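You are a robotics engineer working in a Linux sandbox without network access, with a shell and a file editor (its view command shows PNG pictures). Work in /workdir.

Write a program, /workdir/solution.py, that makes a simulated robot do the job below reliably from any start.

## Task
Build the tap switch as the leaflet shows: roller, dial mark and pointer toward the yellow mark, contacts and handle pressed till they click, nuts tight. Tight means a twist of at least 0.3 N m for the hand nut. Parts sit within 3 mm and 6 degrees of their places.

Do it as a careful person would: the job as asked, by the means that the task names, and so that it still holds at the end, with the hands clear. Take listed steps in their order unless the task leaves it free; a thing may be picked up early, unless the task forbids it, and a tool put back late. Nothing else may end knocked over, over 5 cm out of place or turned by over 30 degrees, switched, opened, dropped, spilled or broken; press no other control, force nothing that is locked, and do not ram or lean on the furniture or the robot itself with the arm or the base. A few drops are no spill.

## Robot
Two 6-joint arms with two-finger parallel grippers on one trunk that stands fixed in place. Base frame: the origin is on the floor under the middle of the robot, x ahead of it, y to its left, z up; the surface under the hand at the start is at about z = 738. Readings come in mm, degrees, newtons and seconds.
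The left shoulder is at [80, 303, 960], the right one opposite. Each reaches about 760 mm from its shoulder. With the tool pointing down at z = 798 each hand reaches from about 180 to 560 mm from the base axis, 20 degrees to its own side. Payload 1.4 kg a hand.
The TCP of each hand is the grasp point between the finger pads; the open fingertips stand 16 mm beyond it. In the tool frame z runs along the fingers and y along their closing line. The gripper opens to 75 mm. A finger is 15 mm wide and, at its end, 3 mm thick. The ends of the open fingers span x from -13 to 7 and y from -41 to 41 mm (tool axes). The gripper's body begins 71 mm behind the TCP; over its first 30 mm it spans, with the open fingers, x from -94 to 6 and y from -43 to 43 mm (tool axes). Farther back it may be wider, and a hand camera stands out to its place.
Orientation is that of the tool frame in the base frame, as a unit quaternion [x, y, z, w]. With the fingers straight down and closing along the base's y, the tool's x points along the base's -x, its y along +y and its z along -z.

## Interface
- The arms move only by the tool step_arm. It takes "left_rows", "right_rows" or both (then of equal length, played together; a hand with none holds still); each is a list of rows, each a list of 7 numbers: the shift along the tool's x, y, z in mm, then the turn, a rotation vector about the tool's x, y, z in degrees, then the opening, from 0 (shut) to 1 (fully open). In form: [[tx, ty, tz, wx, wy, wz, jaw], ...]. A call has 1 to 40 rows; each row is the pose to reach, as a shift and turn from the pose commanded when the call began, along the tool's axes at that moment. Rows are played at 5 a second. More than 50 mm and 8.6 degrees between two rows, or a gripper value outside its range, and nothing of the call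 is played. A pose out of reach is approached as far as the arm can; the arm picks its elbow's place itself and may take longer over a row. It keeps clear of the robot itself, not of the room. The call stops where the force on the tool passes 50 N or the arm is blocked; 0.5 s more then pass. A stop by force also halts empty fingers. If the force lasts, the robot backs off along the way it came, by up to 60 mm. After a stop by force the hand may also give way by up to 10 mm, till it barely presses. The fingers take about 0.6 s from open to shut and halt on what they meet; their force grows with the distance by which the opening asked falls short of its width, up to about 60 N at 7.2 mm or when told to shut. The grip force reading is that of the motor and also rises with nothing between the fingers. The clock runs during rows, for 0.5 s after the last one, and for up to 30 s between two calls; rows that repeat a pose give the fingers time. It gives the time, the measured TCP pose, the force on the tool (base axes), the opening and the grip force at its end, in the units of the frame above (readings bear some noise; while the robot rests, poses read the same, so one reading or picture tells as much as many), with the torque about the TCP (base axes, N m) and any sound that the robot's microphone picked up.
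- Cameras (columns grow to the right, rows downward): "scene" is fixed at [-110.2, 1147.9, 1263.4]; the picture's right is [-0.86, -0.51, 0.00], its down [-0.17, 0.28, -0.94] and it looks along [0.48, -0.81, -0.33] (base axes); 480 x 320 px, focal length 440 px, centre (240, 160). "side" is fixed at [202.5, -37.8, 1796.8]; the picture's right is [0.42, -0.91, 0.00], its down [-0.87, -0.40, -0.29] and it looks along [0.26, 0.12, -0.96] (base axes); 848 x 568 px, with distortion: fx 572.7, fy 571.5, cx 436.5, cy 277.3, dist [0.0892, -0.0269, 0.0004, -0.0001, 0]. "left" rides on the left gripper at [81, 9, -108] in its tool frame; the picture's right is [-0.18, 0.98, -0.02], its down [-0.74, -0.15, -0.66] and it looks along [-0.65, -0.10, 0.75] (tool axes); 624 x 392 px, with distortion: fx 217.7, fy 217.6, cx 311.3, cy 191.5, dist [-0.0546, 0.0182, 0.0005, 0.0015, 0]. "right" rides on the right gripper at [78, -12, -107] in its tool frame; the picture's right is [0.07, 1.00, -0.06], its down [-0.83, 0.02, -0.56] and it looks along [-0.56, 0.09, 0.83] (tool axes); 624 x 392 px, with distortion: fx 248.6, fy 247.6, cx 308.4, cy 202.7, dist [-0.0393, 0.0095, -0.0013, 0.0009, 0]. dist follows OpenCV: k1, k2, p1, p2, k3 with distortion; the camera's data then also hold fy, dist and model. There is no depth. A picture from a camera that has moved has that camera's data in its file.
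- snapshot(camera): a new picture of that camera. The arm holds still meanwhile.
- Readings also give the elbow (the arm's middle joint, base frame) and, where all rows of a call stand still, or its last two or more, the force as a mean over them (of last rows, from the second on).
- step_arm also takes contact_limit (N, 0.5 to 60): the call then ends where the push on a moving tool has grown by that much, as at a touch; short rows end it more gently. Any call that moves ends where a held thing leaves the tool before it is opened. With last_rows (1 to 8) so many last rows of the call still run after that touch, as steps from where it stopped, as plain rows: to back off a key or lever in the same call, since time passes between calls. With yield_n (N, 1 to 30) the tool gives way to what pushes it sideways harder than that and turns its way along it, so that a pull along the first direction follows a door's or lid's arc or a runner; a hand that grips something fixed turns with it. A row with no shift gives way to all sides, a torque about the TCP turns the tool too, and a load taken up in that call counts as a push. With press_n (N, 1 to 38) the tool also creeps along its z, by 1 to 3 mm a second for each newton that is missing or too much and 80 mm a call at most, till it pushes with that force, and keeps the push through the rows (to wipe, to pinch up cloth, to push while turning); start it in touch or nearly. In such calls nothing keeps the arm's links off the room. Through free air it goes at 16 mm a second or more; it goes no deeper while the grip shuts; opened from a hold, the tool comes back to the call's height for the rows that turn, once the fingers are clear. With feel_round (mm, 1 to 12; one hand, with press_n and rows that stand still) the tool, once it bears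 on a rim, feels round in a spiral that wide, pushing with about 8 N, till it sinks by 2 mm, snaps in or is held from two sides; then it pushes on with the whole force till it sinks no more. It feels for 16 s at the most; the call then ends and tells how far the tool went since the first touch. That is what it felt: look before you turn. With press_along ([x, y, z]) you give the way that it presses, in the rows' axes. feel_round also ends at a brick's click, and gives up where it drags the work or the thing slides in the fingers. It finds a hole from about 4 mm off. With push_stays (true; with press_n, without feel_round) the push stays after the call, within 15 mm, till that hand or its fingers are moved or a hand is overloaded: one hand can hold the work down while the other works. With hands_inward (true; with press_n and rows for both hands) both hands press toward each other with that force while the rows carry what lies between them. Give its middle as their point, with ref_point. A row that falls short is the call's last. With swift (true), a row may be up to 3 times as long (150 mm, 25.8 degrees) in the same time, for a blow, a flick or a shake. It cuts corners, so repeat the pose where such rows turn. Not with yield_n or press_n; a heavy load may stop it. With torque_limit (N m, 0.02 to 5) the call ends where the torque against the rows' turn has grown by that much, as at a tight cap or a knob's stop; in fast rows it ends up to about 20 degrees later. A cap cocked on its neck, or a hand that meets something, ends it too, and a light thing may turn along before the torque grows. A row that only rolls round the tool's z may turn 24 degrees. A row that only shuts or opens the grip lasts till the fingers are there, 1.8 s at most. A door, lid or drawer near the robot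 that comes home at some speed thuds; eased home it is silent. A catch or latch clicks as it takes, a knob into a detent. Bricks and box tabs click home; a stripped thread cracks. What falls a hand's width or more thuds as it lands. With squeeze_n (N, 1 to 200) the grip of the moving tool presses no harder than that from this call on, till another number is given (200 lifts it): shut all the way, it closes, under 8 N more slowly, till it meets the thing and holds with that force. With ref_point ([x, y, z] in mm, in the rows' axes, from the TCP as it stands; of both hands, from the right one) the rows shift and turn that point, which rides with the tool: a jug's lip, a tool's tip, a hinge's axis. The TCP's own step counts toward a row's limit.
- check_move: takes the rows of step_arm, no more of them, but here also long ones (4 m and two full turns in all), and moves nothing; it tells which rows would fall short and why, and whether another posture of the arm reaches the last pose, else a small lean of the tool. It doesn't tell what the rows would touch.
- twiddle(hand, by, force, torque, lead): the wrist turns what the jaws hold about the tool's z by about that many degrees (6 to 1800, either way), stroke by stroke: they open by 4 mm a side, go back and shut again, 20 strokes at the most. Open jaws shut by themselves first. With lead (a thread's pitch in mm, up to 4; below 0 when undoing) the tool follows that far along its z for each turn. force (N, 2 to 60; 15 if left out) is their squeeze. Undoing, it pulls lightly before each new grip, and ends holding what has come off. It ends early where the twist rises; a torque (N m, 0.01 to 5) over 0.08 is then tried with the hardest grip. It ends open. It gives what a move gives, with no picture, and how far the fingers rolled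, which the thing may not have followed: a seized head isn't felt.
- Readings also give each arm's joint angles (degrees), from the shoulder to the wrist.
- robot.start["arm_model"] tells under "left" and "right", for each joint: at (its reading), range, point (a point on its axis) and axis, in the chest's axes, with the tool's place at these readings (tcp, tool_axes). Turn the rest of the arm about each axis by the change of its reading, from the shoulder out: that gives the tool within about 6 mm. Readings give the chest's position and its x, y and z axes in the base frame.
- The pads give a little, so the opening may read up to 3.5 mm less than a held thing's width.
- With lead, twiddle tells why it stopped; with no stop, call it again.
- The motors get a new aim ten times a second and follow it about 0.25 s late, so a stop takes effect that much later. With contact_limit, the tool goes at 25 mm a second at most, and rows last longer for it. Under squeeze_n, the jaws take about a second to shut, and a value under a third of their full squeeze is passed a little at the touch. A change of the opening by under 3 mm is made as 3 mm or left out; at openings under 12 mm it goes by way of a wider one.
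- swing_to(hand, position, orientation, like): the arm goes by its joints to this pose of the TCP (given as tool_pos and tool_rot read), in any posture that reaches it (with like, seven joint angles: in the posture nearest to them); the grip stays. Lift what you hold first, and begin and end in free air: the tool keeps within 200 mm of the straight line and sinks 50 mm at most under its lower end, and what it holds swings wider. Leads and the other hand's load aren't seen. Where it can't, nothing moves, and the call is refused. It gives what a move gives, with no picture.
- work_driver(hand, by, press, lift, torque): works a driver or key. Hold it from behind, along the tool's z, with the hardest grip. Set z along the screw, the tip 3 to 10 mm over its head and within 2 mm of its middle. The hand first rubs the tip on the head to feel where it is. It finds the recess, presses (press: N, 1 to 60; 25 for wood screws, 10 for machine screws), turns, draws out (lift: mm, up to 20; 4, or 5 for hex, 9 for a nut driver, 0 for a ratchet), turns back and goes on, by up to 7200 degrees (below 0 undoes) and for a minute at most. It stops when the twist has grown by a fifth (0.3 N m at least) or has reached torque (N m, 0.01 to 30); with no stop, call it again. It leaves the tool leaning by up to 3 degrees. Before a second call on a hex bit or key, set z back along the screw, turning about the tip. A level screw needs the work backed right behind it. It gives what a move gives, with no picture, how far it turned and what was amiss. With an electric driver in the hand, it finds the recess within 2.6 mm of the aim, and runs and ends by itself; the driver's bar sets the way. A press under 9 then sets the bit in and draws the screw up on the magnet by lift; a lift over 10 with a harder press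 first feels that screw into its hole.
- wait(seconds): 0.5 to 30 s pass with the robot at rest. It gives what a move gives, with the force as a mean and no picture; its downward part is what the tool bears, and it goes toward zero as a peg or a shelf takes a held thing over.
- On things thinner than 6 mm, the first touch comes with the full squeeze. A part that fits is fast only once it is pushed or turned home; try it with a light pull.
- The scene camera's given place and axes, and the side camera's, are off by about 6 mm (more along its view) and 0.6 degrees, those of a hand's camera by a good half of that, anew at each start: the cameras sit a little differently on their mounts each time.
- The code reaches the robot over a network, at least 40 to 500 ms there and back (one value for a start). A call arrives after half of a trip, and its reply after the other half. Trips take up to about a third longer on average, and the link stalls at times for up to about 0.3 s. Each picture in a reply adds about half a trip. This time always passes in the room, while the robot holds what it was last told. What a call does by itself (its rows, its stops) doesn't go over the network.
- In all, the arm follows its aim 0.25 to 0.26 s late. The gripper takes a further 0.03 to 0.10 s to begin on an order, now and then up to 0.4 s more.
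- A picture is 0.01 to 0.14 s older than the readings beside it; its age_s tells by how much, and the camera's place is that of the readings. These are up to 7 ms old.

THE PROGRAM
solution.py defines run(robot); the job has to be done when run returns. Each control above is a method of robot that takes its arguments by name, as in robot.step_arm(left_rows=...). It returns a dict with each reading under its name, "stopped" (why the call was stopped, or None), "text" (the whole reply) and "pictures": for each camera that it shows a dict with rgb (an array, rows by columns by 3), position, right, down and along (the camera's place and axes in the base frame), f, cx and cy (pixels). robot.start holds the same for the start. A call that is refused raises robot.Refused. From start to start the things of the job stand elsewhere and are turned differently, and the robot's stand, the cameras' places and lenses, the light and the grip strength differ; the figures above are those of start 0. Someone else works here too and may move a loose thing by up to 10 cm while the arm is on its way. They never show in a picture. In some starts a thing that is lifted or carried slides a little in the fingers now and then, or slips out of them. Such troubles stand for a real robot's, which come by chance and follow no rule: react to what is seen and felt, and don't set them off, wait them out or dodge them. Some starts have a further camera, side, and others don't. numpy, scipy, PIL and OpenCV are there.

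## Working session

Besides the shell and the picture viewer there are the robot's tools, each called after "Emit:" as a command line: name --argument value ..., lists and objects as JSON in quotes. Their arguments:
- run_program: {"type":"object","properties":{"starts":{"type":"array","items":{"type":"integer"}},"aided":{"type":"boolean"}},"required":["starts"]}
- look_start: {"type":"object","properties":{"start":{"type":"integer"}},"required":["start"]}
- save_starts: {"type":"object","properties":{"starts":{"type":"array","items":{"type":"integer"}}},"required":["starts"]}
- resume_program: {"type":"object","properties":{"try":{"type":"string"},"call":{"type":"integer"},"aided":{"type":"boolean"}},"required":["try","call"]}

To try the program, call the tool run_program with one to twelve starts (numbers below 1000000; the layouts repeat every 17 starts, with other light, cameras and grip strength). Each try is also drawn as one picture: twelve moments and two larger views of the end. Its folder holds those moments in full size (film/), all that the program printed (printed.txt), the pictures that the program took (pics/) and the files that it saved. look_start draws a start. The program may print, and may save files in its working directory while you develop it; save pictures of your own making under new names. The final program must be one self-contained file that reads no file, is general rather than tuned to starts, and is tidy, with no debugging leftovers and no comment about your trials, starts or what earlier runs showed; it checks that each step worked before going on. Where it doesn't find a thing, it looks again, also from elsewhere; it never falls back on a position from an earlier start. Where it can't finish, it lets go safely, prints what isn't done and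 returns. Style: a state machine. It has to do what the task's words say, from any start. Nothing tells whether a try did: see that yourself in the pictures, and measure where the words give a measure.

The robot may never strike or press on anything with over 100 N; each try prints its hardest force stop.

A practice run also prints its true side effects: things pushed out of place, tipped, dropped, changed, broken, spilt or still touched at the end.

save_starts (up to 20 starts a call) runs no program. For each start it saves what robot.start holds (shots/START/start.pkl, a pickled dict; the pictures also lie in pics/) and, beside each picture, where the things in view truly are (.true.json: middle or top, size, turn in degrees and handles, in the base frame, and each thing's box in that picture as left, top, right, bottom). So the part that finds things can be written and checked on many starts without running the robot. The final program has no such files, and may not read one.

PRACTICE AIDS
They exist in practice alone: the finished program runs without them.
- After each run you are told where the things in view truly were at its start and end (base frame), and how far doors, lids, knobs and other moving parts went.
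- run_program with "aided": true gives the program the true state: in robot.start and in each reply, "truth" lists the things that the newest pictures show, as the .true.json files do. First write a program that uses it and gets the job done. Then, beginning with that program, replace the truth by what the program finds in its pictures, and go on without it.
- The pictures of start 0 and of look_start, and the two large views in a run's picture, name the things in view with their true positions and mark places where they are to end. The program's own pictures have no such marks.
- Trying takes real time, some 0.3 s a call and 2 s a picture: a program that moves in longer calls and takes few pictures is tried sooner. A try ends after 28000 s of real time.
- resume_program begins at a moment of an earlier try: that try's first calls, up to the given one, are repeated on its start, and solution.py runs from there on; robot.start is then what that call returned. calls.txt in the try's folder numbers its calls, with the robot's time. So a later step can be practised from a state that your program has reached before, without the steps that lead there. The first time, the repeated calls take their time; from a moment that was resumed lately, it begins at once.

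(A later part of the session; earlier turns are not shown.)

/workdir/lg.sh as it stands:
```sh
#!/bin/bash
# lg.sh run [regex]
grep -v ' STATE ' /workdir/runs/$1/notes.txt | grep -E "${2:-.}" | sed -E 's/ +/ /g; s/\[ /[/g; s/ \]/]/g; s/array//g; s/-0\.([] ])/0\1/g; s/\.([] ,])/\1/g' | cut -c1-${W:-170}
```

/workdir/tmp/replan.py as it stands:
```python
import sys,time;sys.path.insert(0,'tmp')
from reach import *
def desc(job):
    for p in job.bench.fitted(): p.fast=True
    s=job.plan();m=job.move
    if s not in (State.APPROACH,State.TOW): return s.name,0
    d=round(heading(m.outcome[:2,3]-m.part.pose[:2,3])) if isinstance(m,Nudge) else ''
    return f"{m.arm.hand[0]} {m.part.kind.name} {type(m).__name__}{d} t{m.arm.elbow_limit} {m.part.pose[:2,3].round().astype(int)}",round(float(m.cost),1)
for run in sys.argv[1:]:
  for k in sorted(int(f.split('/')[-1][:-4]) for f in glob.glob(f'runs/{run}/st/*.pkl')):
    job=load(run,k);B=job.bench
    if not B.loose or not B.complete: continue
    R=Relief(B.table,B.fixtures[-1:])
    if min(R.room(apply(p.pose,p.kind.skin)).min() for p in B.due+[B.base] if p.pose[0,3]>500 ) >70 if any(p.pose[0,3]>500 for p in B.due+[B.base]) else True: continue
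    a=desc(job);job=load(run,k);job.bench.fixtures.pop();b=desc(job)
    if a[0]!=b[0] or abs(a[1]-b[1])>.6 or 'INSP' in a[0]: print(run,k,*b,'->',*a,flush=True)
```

```bash
cd /workdir && wc -l src/* && cat src/i_plan.py
```

```text
    94 src/a_geometry.py
   119 src/b_shapes.py
    46 src/c_kinematics.py
   192 src/d_view.py
   221 src/e_arm.py
   128 src/f_parts.py
    83 src/g_scene.py
   256 src/h_bench.py
   318 src/i_plan.py
   514 src/j_job.py
  1971 total


# ---------------------------------------------------------------- planning

PLAY = 7.0  # room between an open finger and the part
LAST_RESORT = 100.0  # the cost of a move that is made only if there is no other
WORK_PLACE = np.array([325.0, 0.0])  # where both hands reach all over the base from straight above


@dataclass
class Move:
    """A hand takes hold of a part and brings it along a way of poses."""
    cost: float
    arm: Arm = None
    part: Part = None
    grasp: np.ndarray = None  # the tool's pose in the part's frame
    width: float = 0.0
    way: list = ()
    seat: np.ndarray = None  # the pose on the base where the way ends, if it does
    sweep: float = 0.0  # how far the hand can roll from its grasp
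    hold: "Move" = None  # how the other hand meanwhile holds the base down

    @property
    def tool(self):
        return self.way[0] @ self.grasp

    def follow(self, displacement):
        self.way[0] = displacement @ self.way[0]


@dataclass
class Nudge:
    """Shut fingers, led through the tool poses, pull a part over the table to about the outcome."""
    cost: float
    arm: Arm
    part: Part
    tools: np.ndarray
    outcome: np.ndarray

    @property
    def tool(self):
        return self.tools[0]

    def follow(self, displacement):
        self.tools = drawn_in(self.arm, displacement @ self.tools)


def cheapest(moves):
    return min(moves, key=lambda move: move.cost, default=Move(np.inf))


def first_possible(moves, otherwise=Move(np.inf)):
    return next((move for move in moves if move.cost < np.inf), otherwise)


def effort(arm, tools, openings, relief, step=8, margins=(3, 9)):
    """How awkward each pose of the tool is: infinite if it is out of reach or would touch something."""
    costs = np.full(tools.shape[:-2], np.inf)
    downward = tools[..., 2, 2] < -0.5
    tools, openings = tools[downward], np.broadcast_to(np.round(openings), downward.shape)[downward]
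    leeway = np.minimum(arm.solve(tools)[1], arm.solve(shift(z=25) @ tools)[1] + 2)
    prices = np.where(leeway > 2, 1 / np.maximum(leeway, 2) + 0.5 * (1 + tools[:, 2, 2]), np.inf)
    mishaps = sum((length(tools[:, :3, 3] - T[:3, 3]) < 15) & (abs(tools - T)[:, :3, :3].max((1, 2)) < 0.3)
                  for T in arm.mishaps)
    prices += np.where(mishaps < 3, 1.5 * mishaps, np.inf)
    for opening in np.unique(openings):
        chosen = np.flatnonzero((openings == opening) & np.isfinite(prices))
        for some in np.array_split(chosen, 1 + len(chosen) // 150):
            points = apply(tools[some], arm.cloud(opening, step))
            prices[some] += np.select([~relief.clear(points, margin) for margin in margins], [np.inf, 0.5])
    costs[downward] = prices
    return costs


def push_effort(arm, tools):
    """A hard push is commanded far beyond the tool's pose. It is awkward if that comes too near the trunk."""
    aims = chain(arm.mount, pushing(arm.mount, arm.solve(tools)[0], -PUSHES[-1] * Z))[-1]
    return np.maximum(TRUNK[:, 0].max() - apply(aims, arm.cloud(20, 30))[..., 0].min(-1), 0) / 50


def eased(tools, most):
    """Tool poses with the gripper's heel raised off the table; the held part leans by that angle, up to the most."""
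    excess = np.clip(np.degrees(np.arcsin(np.clip(tools[..., 2, 0], -1, 1))) - 36, 0, most)
    return tools @ shift(*PINCH) @ rot("y", -excess) @ shift(*-PINCH)


def drawn_in(arm, tools):
    """Once the arm may stretch fully, tool poses that are a little too far are drawn in till it reaches them."""
    tools, inward = tools.copy(), unit((arm.mount - tools)[..., :3, 3] * (1, 1, 0))
    for _ in range(15 * arm.may_stretch):
        tools[..., :3, 3] += 2 * inward * (arm.solve(tools)[1] < 2.5)[..., None]
    return tools


class Router:
    """Finds the cheapest chain of moves that fits a part of one kind, setting it down in between where need be.

    A hold is an arm with one of the kind's grasps. For each hold, `onward` is the cost of all that follows."""

    def __init__(self, bench, arms, kind, base_pose, reserved=()):
        self.bench, self.arms, self.kind, self.base_pose, self.reserved = bench, arms, kind, base_pose, reserved
        taken = [part.seat[:3, 3] for part in bench.fitted(kind)]
        seats = np.vstack([kind.twins(s) for s in kind.seats if all(length(s[:3, 3] - t) > 10 for t in taken)])
        relief = Relief(bench.table, []) if reserved else bench.relief()
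        costs = self.holds(base_pose @ seats, relief) + np.tile(kind.drawbacks, len(arms))
        costs = np.maximum(costs, self.holds(shift(z=kind.entry) @ base_pose @ seats, relief))
        costs[:, np.tile(kind.grasps[:, 2, 2] > -0.99, len(arms))] = np.inf  # parts are fitted from straight above
        for arm, own in zip(arms, np.hsplit(costs, len(arms))) if kind.clicks else ():
            own[own < np.inf] += push_effort(arm, (base_pose @ seats[:, None] @ kind.grasps)[own < np.inf])
        self.onward, self.seats = costs.min(0), list(seats[costs.argmin(0)])
        self.goals = base_pose @ seats[costs.argmin(0)]

    def holds(self, poses, relief, lean=0, **options):
        """The cost of each hold at each pose of a part."""
        tools = eased(poses[:, None] @ self.kind.grasps, lean)
        tools[abs(tools[..., 2, 1]) > 0.27] = np.eye(4)  # the jaws have to close about level
        return np.hstack([effort(arm, tools, self.kind.widths + 2 * PLAY, relief, **options) for arm in self.arms])

    def spots(self, relief):
        """The roomiest spot in each field of the table."""
        fields = np.mgrid[260:590:10, -450:450:10].reshape(2, 3, 11, 6, 15).transpose(1, 3, 2, 4, 0).reshape(18, -1, 2)
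        room = np.minimum(relief.room(fields), 130) - 0.05 * length(fields - fields.mean(1, keepdims=True))
        return fields[np.arange(18), room.argmax(1)][room.max(1) > 45]

    def add_stopovers(self):
        """Also considers setting the part down on the way. While room is reserved, it has to be set down."""
        heightened = [(shape, shift(z=12) @ T) for shape, T in self.bench.things()]  # there is room to keep well clear
        kind, relief = self.kind, self.bench.relief(extra=[*self.reserved, *heightened])
        stops, putting, taking = [], [], []
        for (x, y), rest in itertools.product(self.spots(relief), kind.rests[:2] if kind.is_round else [UPRIGHT]):
            poses = shift(x, y, self.bench.table) @ rot("z", TURNS) @ shift(*-point(rest, kind.shape.middle)[:2]) @ rest
            crowding = np.select([~relief.clear(apply(poses, kind.skin), margin) for margin in (24, 44)], [np.inf, 0.3])
            put, take = (self.holds(poses, relief, lean, step=20, margins=(12, 24)) for lean in (9, 0))
            take = take + np.tile(kind.drawbacks, len(self.arms))
            stops.append(poses)
            putting.append(put + crowding[:, None] + length((x, y) - WORK_PLACE) / 2000)
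            taking.append(take if len(kind.twins(rest)) == 1 else np.broadcast_to(take.min(0), take.shape))
        if stops:
            stops, putting, taking = np.vstack(stops), np.vstack(putting), np.vstack(taking)
            onward = self.onward
            for _ in range(4):
                detours = 1 + putting + (taking + onward).min(1, keepdims=True)
                onward = np.minimum(self.onward, detours.min(0))
            for hold in np.flatnonzero((onward < self.onward) | bool(self.reserved)):
                stop = detours[:, hold].argmin()
                self.onward[hold], self.goals[hold], self.seats[hold] = detours[stop, hold], stops[stop], None

    def first_move(self, part):
        kind, poses = self.kind, self.kind.twins(part.pose)
        costs = self.holds(poses, self.bench.relief([part])) + np.tile(kind.drawbacks, len(self.arms)) + self.onward
        costs += length(self.goals[:, :3, 3] - part.pose[:3, 3]) / 2000
        costs -= np.hstack([(poses[:, None] @ kind.grasps)[..., :3, 0] @ arm.pose[:3, 0] / 20 for arm in self.arms])
        twin, hold = np.unravel_index(costs.argmin(), costs.shape)
        arm, grasp = divmod(hold, len(kind.grasps))
        return Move(costs[twin, hold], self.arms[arm], part, kind.grasps[grasp], kind.widths[grasp],
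                    [poses[twin], self.goals[hold]], self.seats[hold])

    def remoteness(self, T):
        """How far the nearest grasp of a part is from the nearer shoulder."""
        pinches = point(T @ self.kind.grasps, PINCH)
        return min(length((pinches - arm.mount[:3, 3])[:, :2]).min() for arm in self.arms)

    def nudge(self, part):
        """A pull with shut fingers that leaves a part better placed: nearer, freer or, for the plate, turned."""
        kind, T, table, moves = self.kind, part.pose, self.bench.table, []
        is_plate, stretched = kind is self.bench.kinds.plate, self.arms[0].may_stretch
        relief = lane = self.bench.relief([part])
        pulls = [(kind.shape.middle, shift(*step) @ T) for r in (40, 75) for step in circle(r, 0, n=12)]
        if is_plate:
            lane = Relief(table, self.bench.things([part]))
            pulls = [(70 * end * X, T @ shift(-14 * end) @ rot("z", turn) @ shift(14 * end))
                     for end in (-1, 1) for turn in (-60, -40, 40, 60)]
        for hook, after in pulls:
            on_table = after[0, 3] > min(T[0, 3], 280) and abs(after[1, 3]) < max(abs(T[1, 3]), 420)
            if not (on_table and lane.clear(apply(between(T, after, 4), kind.skin), 2).all()):
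                continue
            start, pull = point(T, hook), point(after, hook) - point(T, hook)
            skin = apply(T, kind.skin) - start
            rim = -(skin @ unit(pull))[abs(np.cross(skin, unit(pull))[:, 2]) < 9].min()
            start[2] = max(start[2] + skin[:, 2].min(), table + 0.7 * min(np.ptp(skin[:, 2]), 24))
            afterward = (self.holds(kind.twins(after), relief) + self.onward).min()
            if stretched and self.remoteness(after) < max(self.remoteness(T) - 15, 560):  # a step on the way at least
                afterward = min(afterward, LAST_RESORT + self.remoteness(after) / 30)
            for arm, behind in itertools.product(self.arms, (18, 10, 2, -6) if stretched or is_plate else [18]):
                track = np.linspace(start - unit(pull) * (rim + behind), start + pull - unit(pull) * (rim + 4), 4)
                turns = rot("y", -np.r_[10:40:10, 41.5:60:3][:, None]) @ DOWN @ rot("z", [-90, 0, 90]) @ shift(*-PINCH)
                wanted = (shift(*track.T) @ rot("z", heading(track - arm.mount[:3, 3])))[:, None, None] @ turns
                tools = drawn_in(arm, wanted)
                costs = effort(arm, tools, 0, relief, 12) + length((tools - wanted)[..., :3, 3]) / 3
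                costs += np.maximum(-tools[..., :3, 0] @ unit(pull), 0)  # the fingers' slanted edge pushes outward
                roll = costs.min(1).max(0).argmin()
                cost = costs.min(1).max(0)[roll] + afterward - behind / 10 + length(track[-1] - arm.mount[:3, 3]) / 100
                moves.append(Nudge(cost, arm, part, tools[range(4), costs[:, :, roll].argmin(1), roll], after))
        return cheapest(moves)


def plan_press(bench, arms, part):
    """The best way to put shut fingers on top of a fitted part."""
    T, moves = bench.base.pose @ part.seat, []
    grasps = shift(z=part.kind.shape.corners[:, 2].max() + FINGERTIP) @ DOWN @ rot("z", TURNS)
    for arm in arms:
        costs = effort(arm, shift(z=Relief.HEADROOM) @ T @ grasps, 0, bench.relief([part]))
        costs += push_effort(arm, T @ grasps)
        moves.append(Move(costs.min(), arm, part, grasps[costs.argmin()], 0, [T]))
    return cheapest(moves)


def plan_hold(bench, arm, nut):
    """The best way to hold the base down with shut fingers, clear of the other arm and the nut that it turns."""
    T = bench.base.pose
    spots = bench.calibration.scale * flat([(-72 * np.sign(nut.seat[0, 3]), y) for y in (-45, 45)], 0)
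    leans = rot("z", TURNS[:, None, None]) @ rot("y", [[15], [25], [35]]) @ DOWN @ rot("z", TURNS[::3])
    grasps = (shift(*spots.T)[:, None, None, None] @ leans @ shift(z=-FINGERTIP)).reshape(-1, 4, 4)
    costs = effort(arm, shift(z=Relief.HEADROOM) @ T @ grasps, 0, bench.relief())
    grasps, costs, cloud = grasps[np.isfinite(costs)], costs[np.isfinite(costs)], arm.cloud(0, 30)
    hands = apply(inverse(arm.mount) @ T @ grasps, [*cloud[cloud[:, 2] < -50], (-44, 0, -200)])
    lane = apply(inverse(arm.mount), np.linspace((T @ nut.seat)[:3, 3], arm.partner.mount[:3, 3], 9))
    lane = np.vstack(apply(rot("z", -arm.side * np.array([0, 12, 24])), lane))  # also while the hand swings in
    room = np.min([length((share * hands - p)[..., :2]).min(1) for share in (0.6, 0.8, 1) for p in lane], 0)
    return cheapest(Move(cost + 200 / gap, arm, bench.base, grasp, 0, [T])
                    for cost, gap, grasp in zip(costs, room, grasps) if gap > 115)


def plan_twist(bench, arms, nut):
    """The hand and the grasp with which a nut can be turned in long strokes."""
    T, width, moves = bench.base.pose @ nut.seat, nut.kind.widths[0], []
    grasps = shift(z=12) @ DOWN @ shift(*-PINCH) @ rot("z", np.arange(0, 720, 5))
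    for rank, arm in enumerate(arms):
        hold = plan_hold(bench, arm.partner, nut) if nut.tries < 3 else Move(np.inf)
        costs = effort(arm, T @ grasps, width + 2 * PLAY, Relief(bench.table, []))
        for first, after in np.flatnonzero(np.diff(np.pad(costs < np.inf, 1))).reshape(-1, 2):
            sweep = 5 * (after - 1 - first)
            if sweep >= 20:
                cost = 100 / sweep + 0.1 * rank + min(hold.cost, 3) + np.floor(costs[first])
                moves.append(Move(cost, arm, nut, grasps[first], width, [T], sweep=sweep, hold=hold))
    return cheapest(moves)


def trailing(T, hook, track):
    """The poses of the base while a stud is led along a track: it swivels about a point near the other stud."""
    arm = -1.9 * hook * (1, 1, 0)
    tail, poses = point(T, hook + arm), []
    for p in track:
        tail = p + unit(tail - p) * length(arm)
        poses.append(shift(*p) @ rot("z", heading(tail - p) - heading(arm)) @ shift(*-hook))
    return np.array(poses)


def plan_tow(bench, arms):
    """The best way to tow the base to the work place by a stud, and the parts that lie in it."""
    base, kind, plans = bench.base, bench.kinds.base, []
    half = kind.shape.corners.max(0)[:2]

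    def in_the_way(points, way, margin):
        distances = length(np.maximum(abs(apply(inverse(way), points)[..., :2]) - half, 0)).min(1)
        margins = np.linspace(min(distances[0] - 2, margin), 2 * margin, len(way))
        return (distances < np.clip(margins, 1, 1.5 * margin)).any()

    for side, bow in itertools.product((-1, 1), (0, -60, 60, -120, 120)):
        chosen = (side * kind.grasps[:, 0, 3] > 0) & (kind.grasps[:, 2, 2] < -0.6) & (kind.grasps[:, 2, 0] < 0.1)
        grasps = kind.grasps[chosen]
        hook = point(grasps[0], PINCH)
        start = point(base.pose, hook)
        end, t = np.r_[WORK_PLACE, start[2]], np.linspace(0, 1, 23)[:, None]
        for _ in range(8):
            track = start + t * (end - start) + 2 * t * (1 - t) * bow * np.cross(Z, unit(end - start))
            way = trailing(base.pose, hook, track)
            miss = WORK_PLACE - way[-1, :2, 3]
            end[:2] += miss
        blocking = [part for part in bench.loose if in_the_way(apply(part.pose, part.kind.skin), way, 20)]
        cost = (abs(bow) + length(end - start)) / 300 + length(miss)
        cost += sum(part.kind.shape.radius / 20 for part in blocking)
        if not any(in_the_way(apply(T, shape.solids[0].skin(20)), way, 14) for shape, T in bench.fixtures):
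            rest = Shape([solid for solid in kind.shape.solids if length((solid.middle - hook)[:2]) > 5])
            reliefs = [Relief(bench.table, [(rest, T), *bench.riders(T)]) for T in way[::11]]
            pulls = unit(np.gradient(point(way, hook), axis=0))[::11]
            clutter = bench.relief([base, *blocking, *bench.fitted()])
            for arm in arms:  # a pull along the pads may draw the stud out from between them
                costs = [effort(arm, T @ grasps, 30, relief, 16) + ((T @ grasps)[:, :3, 0] @ pull) ** 2
                         for T, relief, pull in zip(way[::11], reliefs, pulls)]
                grazes = ~clutter.clear(apply(way[::2, None] @ grasps, arm.cloud(30, 20)), 14).all(0)
                costs = np.maximum.accumulate(costs) + kind.drawbacks[chosen] + 3 * grazes
                for stage, price in (2, 0), (1, 3):  # the grasp serves all the way, or else half of it
                    move = Move(cost + price + costs[stage].min(), arm, base, grasps[costs[stage].argmin()], 8)
                    move.way = way if stage == 2 and length(end - start) < 200 else way[:12]
                    plans.append((move, way, blocking))
    return min(plans, key=lambda plan: plan[0].cost, default=(Move(np.inf), [], []))


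def plan_part(bench, arms, parts, base_pose, reserved=()):
    """The best move that brings any of these parts, all of one kind, nearer to its seat."""
    router = Router(bench, arms, parts[0].kind, base_pose, reserved)
    move = cheapest(map(router.first_move, parts))
    if reserved or move.cost > 1.2:
        router.add_stopovers()
        move = cheapest(map(router.first_move, parts))
    return move if move.cost < np.inf else cheapest(map(router.nudge, parts))


def plan_next(bench, arms):
    """The base has to come to the work place, over a cleared way; then the parts follow in the leaflet's order."""
    if length(bench.base.pose[:2, 3] - WORK_PLACE) > 30 and not bench.fitted(bench.kinds.spacer):
        tow, way, blocking = plan_tow(bench, arms)
        if tow.cost < np.inf:
            reserved = [(bench.kinds.base.shape, T) for T in way[::2]]
            groups = ([part for part in blocking if part.kind is kind] for kind in bench.kinds.order)
            return first_possible((plan_part(bench, arms, parts, way[-1], reserved) for parts in groups if parts), tow)
    return plan_part(bench, arms, bench.due, bench.base.pose)


def plan_freeing(bench, arms):
    """A move that takes away the nearest of the neighbours that hem in a part whose turn it is."""
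    middles = np.array([point(part.pose, part.kind.shape.middle) for part in bench.due])
    reserved = [(Shape([turned([(130, 0), (130, 10)])]), shift(*middle)) for middle in middles]
    gaps = {part: length((apply(part.pose, part.kind.skin)[:, None] - middles)[..., :2]).min()
            for part in bench.loose if part not in bench.due}
    return first_possible(plan_part(bench, arms, [part], bench.base.pose, reserved)
                          for part in sorted(gaps, key=gaps.get) if gaps[part] < 130)
```

```bash
cd /workdir && cat tmp/reach.py tmp/rp1.py build.sh; W=220 ./lg.sh 047_start219 | tail -40
```

```text
import glob,pickle,sys
def note(*a,**k): pass
exec(''.join(open(f).read() for f in sorted(glob.glob('src/*.py'))))
np.set_printoptions(precision=1,suppress=True)
def load(run,k):
    st=pickle.load(open(f'runs/{run}/st/{k}.pkl','rb'))
    class R: start=pickle.load(open('shots/0/start.pkl','rb'));Refused=KeyError
    job=Job(R);B=job.bench;C=B.calibration
    for a,e,y in zip(job.arms,st['errors'],st['eyes']): a.errors,a.eye=e,y;a.take(st['last'])
    C.scale,C.table,C.stands,sg=st['cal'];B.kinds.rescale(C.scale);K={k.name:k for k in B.kinds.order}
    B.base=Part(B.kinds.base,st['base']);B.parts=[Part(K[n],T,s,s is not None) for n,T,s in st['parts']];B.fixtures=[(STAND,T) for T in st['fix']]+[(LEAFLET.scaled(s),T) for s,T in st.get('leaf',[])];job.arm=job.arms[0]
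    return job
if __name__=='__main__':
  job=load('034_start85',313);a=job.arms[1];B=job.bench;cl=a.cloud(0,8)
  for lim in (32,24,19):
    a.elbow_limit=lim;out=[]
    for tilt in (50,55,58,61,64,67,70,73):
        best=(0,)
        for roll in range(-110,111,10):
            r=np.arange(650,800,1.);T=a.mount@rot('z',10)@shift(r,0,B.table+9-a.mount[2,3])@rot('y',-tilt)@DOWN@rot('z',roll)@shift(*-PINCH)
            gap=apply(T[0],cl[cl[:,2]<-5])[:,2].min()-B.table;ok=a.solve(T)[1]>0
            if ok.any() and gap>3 and r[ok].max()>best[0]: best=(int(r[ok].max()),roll,round(gap))
        out.append((tilt,*best))
    print(lim,out)
import sys,time;sys.path.insert(0,'tmp')
args=sys.argv[1:];sys.argv=sys.argv[:1]
from replan import *
for a in args:
    run,k=a.split(':');job=load(run,int(k));t=time.time();d=desc(job);m=job.move
    print(a,*d,m.way[-1][:2,3] if getattr(m,'way',0) else '',round(time.time()-t,1))
#!/bin/bash
# build.sh [extra python lines...]  |  build.sh final
cd /workdir
if [ "$1" = final ]; then cat src/*.py | grep -v '^ *note(' > solution.py
else cat src/*.py dev/wrap.py > solution.py; for l in "$@"; do echo "$l" >> solution.py; done; fi
python3 -c "compile(open('solution.py').read(),'s','exec')" && wc -l solution.py
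413 745s lower 32.0 [0.2 0 31.6 0.4 -0.2 -0.1]
414 746s lower 20.6 [0 0.7 20.7 0.4 -0.2 0]
415 748s lower 9.7 [-0.4 0.8 9.9 0.5 -0.1 0]
416 749s lower -1.1 [0.3 0.3 0 0.4 -0.2 -0.1]
417 750s lower -3 [0.3 0.3 -0.2 0.4 -0.2 -0.1]
417 750s tried 0 [0.3 0.3 -0.2 0.4 -0.2 -0.1]
420 752s cling spacer 16.9 78.7 84.6 [ov68]
420 752s seated spacer 92.7 64.0 [0.2 -0.5 -0.8 0.3 -0.2 0] [ov69]
423 761s right spacer Move 0.2 86.0 100.0 [448 -307.7 744.8] [-2.9 4.9 0 -0.1 0.1 1.1] [ov70]
424 763s down [-1.1 0.1 0.4 -0.2 -0.1 -0.1]
425 764s gripped 20.0 21.3 [-2.1 0 -2.3 -0.1 0.1 -0.1]
428 775s in hand 87.6 87.6 62.7 [0.3 0 0.1 0 -0.8 0] 20.0 [ov71]
428 775s base 82.0 57.3 [0.9 0.2 -1 -0.3 -0.2 0] [ov72]
431 778s lower 55.2 [-0.7 0.9 53.9 0 0 0]
432 780s lower 42.9 [0 0 41.7 -0.1 0 0]
433 781s lower 30.7 [0.6 -0.2 31.3 0 -0.1 -0.3]
434 782s lower 20.3 [0 -1 19.9 -0.1 -0.2 -0.2]
435 784s lower 8.9 [-0.4 -0.2 8.6 -0.1 0.1 0]
436 785s lower -2.4 [0.6 -0.7 1.1 -0.2 0 -0.1]
437 786s lower -3 [0.3 -0.2 1.1 -0.1 0 0]
437 786s tried 0 [0.3 -0.2 1.1 -0.1 0 0]
440 789s cling spacer 28.5 100.0 89.2 [ov73]
440 789s seated spacer 98.6 65.1 [0.1 0 -0.7 0.3 0.2 0.8] [ov74]
443 802s right dial plate Nudge 5.2 70.6 36.6 [621.8 -250.4 758.5] [5.6 -2.4 -2.8 0.5 -0.5 0] [ov75]
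449 815s dial plate [(1.19, ([617, -234, 759]), 1.0)]
451 820s right dial plate Move 2.2 66.4 34.4 [616.9 -234.7 758] [0.1 -1 -0.7 0.1 -0.3 -0.1] [ov76]
452 822s down [-0.4 0.6 0.8 -0.1 -0.3 0.1]
453 824s gripped 34.5 34.8 [0 1.2 0 0 -0.3 0.2]
454 826s PRINT SET_DOWN: the right hand lost its hold
462 837s dial plate [(1.2, ([603, -215, 757]), 1.0)]
464 842s inspected dial plate 88.0 [602.4 -212.6 756.7] [-0.2 2.1 -0.6 -0.1 -0.1 0.1]
466 846s inspected dial plate 88.5 [602.1 -211.7 756.7] [-0.4 0.9 0 0 0 0.1]
468 849s inspected dial plate 87.0 [602.4 -212 757] [0.3 -0.3 0.2 0 0 0]
470 853s inspected dial plate 87.1 [602.7 -212.7 757.4] [0.3 -0.7 0.4 0 -0.1 -0.1]
472 857s inspected dial plate 87.4 [602.7 -212.8 757] [0 -0.2 -0.4 0.1 0 -0.1]
474 861s inspected dial plate 87.3 [602.5 -212.8 757.1] [-0.1 0.1 0.1 -0.1 0 0]
474 861s PRINT Not done: 1 x dial plate not fitted.
474 861s PRINT Not done: 2 x hand nut not fitted.
474 861s PRINT Not done: 1 x handle not fitted.
477 868s cpu 56.9 MB 288
```

```bash
cd /workdir && cat src/j_job.py
```

```text
# ---------------------------------------------------------------- the job

class State(Enum):
    SURVEY = auto()
    FIND_BASE = auto()
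    PLAN = auto()
    INSPECT = auto()
    SEARCH = auto()
    TOW = auto()
    APPROACH = auto()
    NUDGE = auto()
    PICK_UP = auto()
    SET_DOWN = auto()
    INSERT = auto()
    PRESS = auto()
    VERIFY = auto()
    PRESS_AGAIN = auto()
    TIGHTEN = auto()
    RECOVER = auto()
    FINISH = auto()


# x, distance from the middle line, z and forward tilt of the hand for the pictures that cover the table
LOOKOUTS = ((300, 380, 1000, 0), (430, 380, 1000, 15), (555, 360, 975, 25), (500, 120, 975, 25), (430, 130, 1000, 15),
            (300, 130, 1000, 0))
SLIDING = spread(6, 4, 6, 1, 12, 4)  # how a part may slide and swivel between the pads


class Job:
    """A state machine: each state has a method of its name, which returns the next state."""

    def __init__(self, robot):
        self.robot = robot
        self.arms = [Arm(robot, hand) for hand in HANDS]
        self.arms[1].partner, self.arms[0].partner = self.arms
        self.bench = Bench(self.arms)
        self.arm = self.move = self.held = None
        self.leads = []  # places where a missing part may be
        self.random = np.random.default_rng(0)
        self.patience = 120  # plans that may still be made

    def run(self, state=State.SURVEY):
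        while state:
            note("STATE", state.name, job=self)
            try:
                state = getattr(self, state.name.lower())()
            except (Setback, self.robot.Refused, ValueError) as setback:
                note(traceback.format_exc()) if isinstance(setback, ValueError) else 0
                print(f"{state.name}: {setback}")
                self.patience -= 3
                state = None if state is State.FINISH else State.RECOVER if self.patience > -20 else State.FINISH

    # ---- helpers

    def park(self, arm):
        arm.travel(shift(250, 480 * arm.side, 960) @ rot("z", 45 * arm.side) @ DOWN, self.bench.relief())

    def call_up(self, arm):
        if self.arm not in (arm, None):
            self.park(self.arm)
        self.arm = arm
        return arm

    def look_from(self, arm, T):
        self.call_up(arm).jaw = FULL_OPENING
        arm.travel(T, self.bench.relief())
        return arm.look(self.bench.table)

    def look_over(self, arm):
        turn = rot("z", self.random.uniform(-25, 25) if self.bench.base else 0)
        return [self.look_from(arm, shift(x, y * arm.side, z) @ rot("y", -tilt) @ DOWN @ turn)
                for x, y, z, tilt in LOOKOUTS]

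    def look_at(self, arm, place, count, nearest=False):
        """Views of a place from postures that differ as much as they can, or else just enough."""
        stances = itertools.product(TURNS, range(-45, 31, 15), (-20, 0, 20), (260, 320, 400))
        turn, tilt, lean, distance = np.transpose(list(stances))
        stand_off = shift(*(-arm.eye[:3, 3] - np.outer(distance, (-0.27, 0, 0.96))).T)
        tools = shift(*place) @ rot("z", turn) @ rot("y", tilt) @ rot("x", lean) @ DOWN @ stand_off
        (joints, leeway), (x, y, z) = arm.solve(tools), tools[:, :3, 3].T
        fine = (leeway > 8) & (z > self.bench.table + 145) & (y * arm.side > -200) & (x > 280) & (x < 560)
        fine[fine] = self.bench.relief().gap(apply(tools[fine], arm.cloud(FULL_OPENING, 30)), 20) > 20
        close = fine & (tilt > -45) & (distance < 400)
        fine = close if close.sum() >= 3 * count else fine
        tools, joints = tools[fine], joints[fine]
        novelty = self.random.uniform(0.8, 1, len(tools)) * (70 if nearest else 200)
        for _ in range(min(count, len(tools))):
            best = np.argmax(novelty - 0.2 * abs(joints - arm.joints).max(1))
            yield self.look_from(arm, tools[best])
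            novelty = np.minimum(novelty, length((joints - joints[best]) * (1, 1, 1, 2, 2, 0.7)))

    def both_arms(self):
        return self.arm, self.arm.partner

    def forget(self, part):
        if part in self.bench.parts:
            self.leads = [point(part.pose, part.kind.shape.middle)]
            self.bench.parts.remove(part)

    def sight_held(self, view, held, doubt, slide):
        """Looks for the part between the fingers, at about a pose in the tool's frame."""
        arm, view = self.arm, copy.copy(view)
        view.free, axes = np.ones_like(view.free), np.kron(np.eye(2), arm.pose[:3, :3])
        fingers = [(gripper(round(arm.width)), arm.pose)]
        return fit(view, self.move.part.kind.shape, arm.pose @ held, axes @ doubt @ axes.T, fingers, slide)

    def carry(self, T):
        """Takes the held part to a pose, and sees how it now sits in the fingers."""
        arm, part = self.arm, self.move.part
        arm.travel(T @ inverse(self.held), self.bench.relief([part]), apply(self.held, part.kind.skin))
        view = arm.look(self.bench.table)
        kept = self.sight_held(view, self.held, spread(2, 0.5, 1.5, 0.5, 2, 1), 8)
        slid = self.sight_held(view, self.held, SLIDING, 20)
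        for sinking in (8, 16) if 0 < kept.score < 0.45 else ():
            slid = best_fit([slid, self.sight_held(view, shift(*-sinking * arm.pose[2, :3]) @ self.held, SLIDING, 8)])
        found = slid if slid.score > kept.score + 0.2 else kept
        note("in hand", kept.score * 100, slid.score * 100, found.share * 100, difference(inverse(arm.pose) @ found.pose, self.held), arm.width, view=view, items=[(part.kind.shape, found.pose)])
        if found.score > 0.2:
            self.held = inverse(arm.pose) @ found.pose
        elif found.share > 0.1 and len(self.move.way) > 1:
            raise Setback(f"the {part.kind.name} doesn't sit right in the fingers")
        part.pose = arm.pose @ self.held
        return view

    def sight_seat(self, view, seat):
        found = self.bench.sight_base(view)
        note("base", found.score * 100, found.share * 100, difference(found.pose, self.bench.base.pose), view=view, items=[(self.bench.kinds.base.shape, found.pose)])
        if found.score < self.bench.SURE:
            self.bench.base_moved = True
            raise Setback("the base is not where it was")
        return found.pose @ seat

    def touch(self, home, height):
        """Brings the tool over a pose, just clear of a height, and lowers it. Tells how far above the pose it stays."""
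        arm, above = self.arm, shift(z=height + 3) @ home
        arm.follow([shift(z=max(above[2, 3] - arm.pose[2, 3], 0)) @ arm.pose, above, above])
        arm.settle(above, (0.8, 0.8, 2), 3)
        return arm.lower(home)

    def screw_down(self, start, roll):
        """Runs a nut down in long strokes, and in small steps where it resists. Gives the twist that it has taken."""
        arm, move, turned, wary, twists = self.arm, self.move, 0, 0, [0]

        def roll_by(degrees, **options):
            tools = start @ rot("z", roll + np.linspace(0, degrees, int(abs(degrees) / 8) + 2)[1:])
            return arm.follow([*tools, tools[-1]], **options)

        while turned < 3600 and len(twists) < 12 and max(twists) < 2 * TIGHT:
            if roll > move.sweep - 4:
                back = roll // LOBE * LOBE or roll  # whole lobes, so that the shutting fingers don't turn the nut
                arm.grip(move.width + 2 * PLAY)
                roll_by(-back)
                roll -= back
            if arm.jaw:
                arm.grip(0, squeeze_n=200)
            if abs(arm.width - move.width) > 5:
                raise Setback("the fingers missed the hand nut")
            stroke = 4 if wary else move.sweep - roll
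            stopped = roll_by(stroke, torque_limit=1.0 if wary else 0.4)["stopped"]
            if stopped:
                self.bear_down()
                stroke = wrap(heading((inverse(start) @ arm.pose)[:2, 0]) - roll - stroke / 2) + stroke / 2
            roll, turned, resists = roll + stroke, turned + max(stroke, 4), arm.twist > TIGHT / 2
            note("stroke", wary, roll, turned, arm.width, arm.twist * 100, difference(arm.pose, start @ rot("z", roll)), arm.strain[5], bool(stopped), arm.heard)
            wary = 2 if stopped or resists else max(wary - 1, 0)
            twists = twists + [arm.twist] * resists if wary else [0]
        return max(twists)

    def bear_down(self):
        if self.move.hold.arm:
            self.move.hold.arm.follow([self.move.hold.tool] * 4, np.outer([3, 7, 11, 12], -Z))

    @contextlib.contextmanager
    def base_held(self):
        """Meanwhile the other hand holds the base down, if there is room for it."""
        hold, arm = self.move.hold, self.move.hold.arm
        note("hold", hold.cost, hold.arm and hold.tool[:3, 2:].T.ravel())
        if arm is None:
            yield
            return
        try:
            arm.jaw = 0
            arm.travel(shift(z=25) @ hold.tool, self.bench.relief())
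            arm.line(hold.tool, 40)
            self.bear_down()
            note("holding", difference(arm.pose, hold.tool))
            yield
        finally:
            note("held", difference(arm.pose, hold.tool))
            arm.line(shift(z=20) @ arm.pose, 40)
            self.park(arm)

    def let_go(self, rise):
        if abs(self.arm.strain).max() > 1.2:
            self.arm.follow([self.arm.pose])
        self.arm.grip(self.move.width + 2 * PLAY)
        self.held = None
        self.arm.line(shift(z=rise) @ self.arm.pose)

    def release(self, rise):
        """Lets go of the part and gives a view of it. If it clings to a finger, it is put back and let go anew."""
        arm, bench, part = self.arm, self.bench, self.move.part
        tool, hanging = arm.pose, shift(y=[-PLAY, PLAY]) @ self.held
        for _ in range(4):
            self.let_go(rise)
            view = arm.look(bench.table)
            found = best_fit(self.sight_held(view, T, spread(2, 2, 2, 4, 4, 4), 8) for T in hanging)
            note("cling", part.kind.name, found.score * 100, found.share * 100, bench.locate(part, [view], 6).score * 100, view=view, items=[(part.kind.shape, found.pose)])
            if found.score < bench.SURE or found.score < bench.locate(part, [view], 6).score + 0.15:
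                return view
            arm.line(tool, 40)
            arm.grip(0, squeeze_n=10)
        raise Setback(f"the {part.kind.name} clings to a finger")

    # ---- states

    def survey(self):
        """Finds the base, calibrates the arms on it, and finds the parts."""
        bench, views = self.bench, []
        self.arm = self.arms[1]
        for arm in self.arms:
            for y, z in (300, 900), (220, 930), (380, 880):
                self.call_up(arm).travel(shift(330, y * arm.side, z) @ rot("y", 10) @ DOWN, bench.relief())
                if arm.find_eye(bench.table):
                    break
            views += self.look_over(arm)
        if not bench.discover_base(views):
            self.patience -= 25
            raise Setback("the base is not to be seen")
        closer = [view for arm in self.both_arms() for view in self.look_at(arm, bench.base.pose[:3, 3], 4)]
        bench.calibrate(views + closer)
        self.leads = bench.discover(views + closer)
        if not bench.fixtures:
            bench.fixtures = [(STAND, part.pose) for part in bench.loose if part.kind is bench.kinds.plate]
            bench.discover_leaflet(views)
        return State.PLAN

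    def find_base(self):
        """Calibrates the arms on the base, after it has been moved."""
        bench, place = self.bench, self.bench.base.pose[:3, 3]
        views = [view for arm in self.both_arms() for view in self.look_at(arm, place, 4)]
        if not bench.discover_base(views):
            return State.SURVEY
        bench.calibrate(views)
        self.leads = bench.discover(views)
        return State.PLAN

    def plan(self):
        """Chooses what comes next."""
        bench = self.bench
        self.patience, self.move = self.patience - 1, None
        if self.patience <= 0:
            return State.FINISH
        if bench.base_moved:
            return State.FIND_BASE
        for part in bench.fitted():
            if not part.fast and part.tries < 3:
                part.tries += 1
                is_nut = part.kind is bench.kinds.nut
                planner, state = (plan_twist, State.TIGHTEN) if is_nut else (plan_press, State.PRESS_AGAIN)
                self.move = planner(bench, self.both_arms(), part)
                return state if self.move.cost < np.inf else State.FINISH
        if not bench.complete:
            return State.SEARCH
        if not bench.loose:
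            return State.FINISH
        self.move = Move(np.inf)
        for planner, elbow_limit in itertools.product((plan_next, plan_freeing), ELBOW_LIMITS):
            if self.move.cost > LAST_RESORT:
                for arm in self.arms:
                    arm.elbow_limit = elbow_limit
                self.move = cheapest([self.move, planner(bench, self.arms)])
        if self.move.cost == np.inf:
            return State.INSPECT
        return State.TOW if self.move.part is bench.base else State.APPROACH

    def inspect(self):
        """Has a closer look at the parts that no move was found for: they may lie better than it seemed from afar."""
        bench = self.bench
        self.patience -= 15
        for part in bench.due:
            place = point(part.pose, part.kind.shape.middle)
            arm = min(self.arms, key=lambda arm: length(place - arm.mount[:3, 3]))
            toward = shift(*place) @ rot("z", heading(place - arm.mount[:3, 3]))
            tools = np.array([toward @ shift(-back, 0, up) @ rot("y", -tilt) @ DOWN
                              for back in range(10, 150, 10) for up in (70, 140) for tilt in (0, 20, 35, 45)])
            for T in tools[np.isfinite(effort(arm, tools, FULL_OPENING, bench.relief(), 20, (20, 20)))][:1]:
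                found = bench.locate(part, [self.look_from(arm, T)], 12)
                note("inspected", part.kind.name, found.score * 100, found.pose[:3, 3], difference(found.pose, part.pose))
                if found.score > bench.SURE:
                    part.pose = found.pose
                else:
                    self.forget(part)
        return State.PLAN

    def search(self):
        """Looks for missing parts, first where they are suspected, then all over the table."""
        bench = self.bench
        if self.leads:
            x, y, _ = self.leads.pop(0)
            arm = self.arm if y * self.arm.side > -100 else self.arm.partner
            views = []
            for view in self.look_at(arm, (np.clip(x, 300, 580), y, bench.table), 3, nearest=True):
                views.append(view)
                if len(views) > 1:
                    bench.discover(views)
                if bench.complete:
                    break
        else:
            self.patience -= 10
            self.leads = bench.discover([view for arm in self.both_arms() for view in self.look_over(arm)])
        return State.PLAN

    def tow(self):
        """Tows the base like a wheelbarrow, by a stud that is just lifted."""
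        move, bench = self.move, self.bench
        arm = self.call_up(move.arm)
        arm.jaw = 32
        arm.travel(shift(z=70) @ move.tool, bench.relief())
        tool = self.sight_seat(arm.look(bench.table), move.grasp)
        arm.follow(shift(z=[60, 50, 34, 17, 0, 0]) @ tool)
        arm.settle(tool, 2)
        arm.grip(0, squeeze_n=200)
        if arm.width < 3:
            raise Setback("the fingers missed the stud")
        tools, bench.base_moved = shift(z=5.5) @ move.way @ inverse(move.way[0]) @ arm.pose, True
        arm.haul(tools)
        note("towed", difference(arm.pose, tools[-1]), arm.width, move.way[-1][:2, 3], heading(move.way[-1][:2, 0]), spy(arm))
        bench.base.pose = shift(*(point(arm.pose, PINCH) - point(tools[-1], PINCH))[:2]) @ move.way[-1]
        self.let_go(60)
        return State.FIND_BASE

    def approach(self):
        """Hovers over the part and sees whether it is still there."""
        move, bench = self.move, self.bench
        arm, part = self.call_up(move.arm), move.part
        arm.jaw = min(FULL_OPENING, 2 * part.kind.shape.radius + 20)
        arm.travel(shift(z=60) @ move.tool, bench.relief())
        view = arm.look(bench.table)
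        found = bench.locate(part, [view], 8, enough=bench.LIKELY)
        note(arm.hand, part.kind.name, type(move).__name__, move.cost, found.score * 100, found.share * 100, found.pose[:3, 3], difference(found.pose, part.pose), view=view, items=[(part.kind.shape, found.pose)])
        if found.score < (bench.LIKELY if part.kind is bench.kinds.spacer else bench.SURE - 0.05):
            self.forget(part)
            return State.SEARCH
        off, planned = difference(found.pose, part.pose), move.tool
        move.follow(found.pose @ inverse(part.pose) if len(part.kind.twins(part.pose)) == 1 else shift(*off[:3]))
        move.follow(shift(z=0.6 * max(found.rise, 0)))
        part.pose = found.pose
        if length(off[:3]) > 12 + 5 * part.surprises or arm.solve(move.tool)[1] < -2:
            arm.mishaps.append(planned)
            part.surprises += 1
            return State.PLAN
        part.surprises = 0
        return State.NUDGE if isinstance(move, Nudge) else State.PICK_UP

    def nudge(self):
        arm, tools = self.arm, self.move.tools
        arm.jaw = 0
        above = shift(z=35) @ tools[0]
        arm.follow([above, above, *(T for A, B in zip([above, *tools], tools) for T in between(A, B, 5)), tools[-1]])
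        arm.line(shift(z=40) @ tools[-1])
        arm.mishaps.append(tools[0])  # should the part have stayed there, another pull is preferred
        self.move.part.pose = self.move.outcome
        self.forget(self.move.part)
        return State.SEARCH

    def pick_up(self):
        arm, move = self.arm, self.move
        arm.jaw = min(FULL_OPENING, move.width + 2 * PLAY)
        arm.follow(shift(z=[50, 40, 28, 16, 6, 0, 0]) @ move.tool)
        note("down", difference(arm.pose, move.tool))
        arm.settle(move.tool, (2.5, 2.5, 2), 2)
        arm.grip(0, squeeze_n=35)
        note("gripped", arm.width, move.width, difference(arm.pose, move.tool))
        if abs(arm.width - move.width) > 5:
            raise Setback(f"the fingers missed the {move.part.kind.name}")
        slip = difference(inverse(arm.pose) @ move.tool, np.eye(4)) * (1, 0, 1, 0, 1, 0)  # the pads set the rest right
        self.held = nudged(np.eye(4), slip) @ inverse(move.grasp)
        return State.SET_DOWN if move.seat is None else State.INSERT

    def set_down(self):
        arm, part, goal = self.arm, self.move.part, self.move.way[-1]
        above = shift(z=30) @ eased(goal @ inverse(self.held), 16)
        self.carry(above @ self.held)
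        tool = eased(goal @ inverse(self.held), 16)
        arm.follow(shift(z=[18, 8, 3, 0, -2, -2]) @ tool)
        note("set", difference(arm.pose, tool), goal[:3, 3], difference(arm.pose @ self.held, goal))
        part.pose = shift(*difference(arm.pose, tool)[:2]) @ goal
        self.release(35)
        return State.PLAN

    def insert(self):
        """Puts the part on its pin, feeling round about for it if it doesn't slide on at once."""
        arm, bench, kind, seat = self.arm, self.bench, self.move.part.kind, self.move.seat
        arm.heard = ""
        view = self.carry(shift(z=kind.entry + 12) @ bench.base.pose @ seat)
        place = self.sight_seat(view, seat)
        if kind is bench.kinds.nut:  # it sinks so little that the stud's height has to be felt first
            sight = unit(view.pose[:3, 3] - place[:3, 3])
            error = self.touch(place @ inverse(self.held) @ shift(y=5), kind.entry + 2) - kind.entry
            note("probed", error)
            place = shift(*np.clip(error, -4, 4) * sight / sight[2]) @ place
        height = kind.entry
        for attempt in range(3 if kind is bench.kinds.contact else 9):
            sunk = kind.short + min(5 + attempt / 2, (kind.entry - kind.short) / 2)
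            x, y, _ = point(rot("z", 137.5 * attempt), 1.3 * attempt ** 0.5 * X)
            turn = self.random.normal() * 40 / kind.shape.radius * (attempt > 1 and not kind.is_round)
            home = place @ shift(x, y) @ rot("z", turn) @ inverse(self.held)
            height = self.touch(home, height)
            note("tried", attempt, difference(arm.pose, place @ inverse(self.held)))
            if height > sunk:
                arm.rub(shift(z=height) @ home, 5)
                height = arm.lower(shift(*difference(arm.pose, home)[:2]) @ home)
                note("rubbed", attempt, difference(arm.pose, place @ inverse(self.held)))
            if height < sunk and length(difference(arm.pose @ self.held, place)[:2]) < 6:
                return State.PRESS if kind.clicks else State.VERIFY
            height = max(height, kind.entry - 2)
        raise Setback(f"the {kind.name} doesn't go on")

    def press(self):
        """Presses the held part harder and harder till it clicks."""
        self.arm.grip(0, squeeze_n=200)
        self.move.part.fast = self.arm.press_home()
        return State.VERIFY

    def verify(self):
        """Lets go and, unless the part has clicked, sees whether it sits in its place."""
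        arm, bench, part = self.arm, self.bench, self.move.part
        part.pose = bench.base.pose @ self.move.seat
        if part.fast:
            part.seat = self.move.seat
            self.let_go(45)
            return State.PLAN
        views = itertools.chain([self.release(45)], self.look_at(arm, part.pose[:3, 3], 2))
        part.seat = self.move.seat
        if any(bench.shows_seated(part, view) for view in views):
            part.fast = not part.kind.short
        else:
            print(f"The {part.kind.name} is not in its place.")
            self.forget(part)
        return State.PLAN

    def press_again(self):
        """Presses a part home with shut fingers on its top."""
        bench, move = self.bench, self.move
        arm = self.call_up(move.arm)
        arm.jaw = 0
        arm.travel(shift(z=35) @ move.tool, bench.relief())
        tool = self.sight_seat(arm.look(bench.table), move.part.seat) @ move.grasp
        arm.line(shift(z=5) @ tool, 50)
        arm.settle(shift(z=5) @ tool, (0.8, 0.8, 2))
        arm.heard = ""
        arm.lower(tool)
        move.part.fast = arm.press_home()
        arm.line(shift(z=35) @ tool)
        return State.PLAN

    def tighten(self):
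        bench, move = self.bench, self.move
        arm, roll = self.call_up(move.arm), move.sweep % LOBE
        arm.jaw = move.width + 2 * PLAY
        arm.travel(shift(z=35) @ move.tool @ rot("z", roll), bench.relief())
        start = self.sight_seat(arm.look(bench.table), move.part.seat) @ move.grasp
        arm.line(start @ rot("z", roll), 50)
        with self.base_held():
            move.part.fast = self.screw_down(start, roll) > TIGHT
            self.let_go(30)
        self.sight_seat(arm.look(bench.table), move.part.seat)
        return State.PLAN

    def recover(self):
        """Puts back what the hand still holds, or else has the part looked for."""
        arm, move = self.arm, self.move
        if not self.bench.base:
            return State.SURVEY if self.patience > 0 else State.FINISH
        arm.relax()
        if move and move.arm:
            move.arm.mishaps.append(move.tool if self.held is None else move.way[-1] @ move.grasp)
        if self.held is not None:
            arm.grip(0)
            if arm.width > 4 and self.patience > -10:
                clear = shift(z=move.part.kind.entry + 10) @ arm.pose
                arm.line(clear, 40)
                if move.seat is not None and arm.pose[2, 3] < clear[2, 3] - 12:  # it is fast on its pin
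                    return State.VERIFY
                move.way = move.way[:1]
                return State.SET_DOWN
            if arm.width > 4:  # it can't be taken back, so it is lowered onto whatever is below
                gap = self.bench.relief([move.part]).gap(apply(arm.pose @ self.held, move.part.kind.skin), 2)
                arm.line(shift(z=-max(gap, 0)) @ arm.pose, 40)
            move.part.pose, self.held = arm.pose @ self.held, None
        arm.grip(max(arm.width + 2 * PLAY, arm.jaw))
        if move and move.part and move.part.seat is None:
            self.forget(move.part)
        self.move = None
        arm.line(shift(z=np.clip(self.bench.table + 170 - arm.pose[2, 3], 0, 45)) @ arm.pose)
        return State.PLAN

    def finish(self):
        for kind in self.bench.kinds.order:
            fitted = self.bench.fitted(kind)
            if len(fitted) < len(kind.seats):
                print(f"Not done: {len(kind.seats) - len(fitted)} x {kind.name} not fitted.")
            if not all(part.fast for part in fitted):
                print(f"Not done: a {kind.name} is in its place, but not fast.")
        for arm in self.both_arms():
            arm.jaw = FULL_OPENING
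            self.park(arm)


def run(robot):
    Job(robot).run()
```

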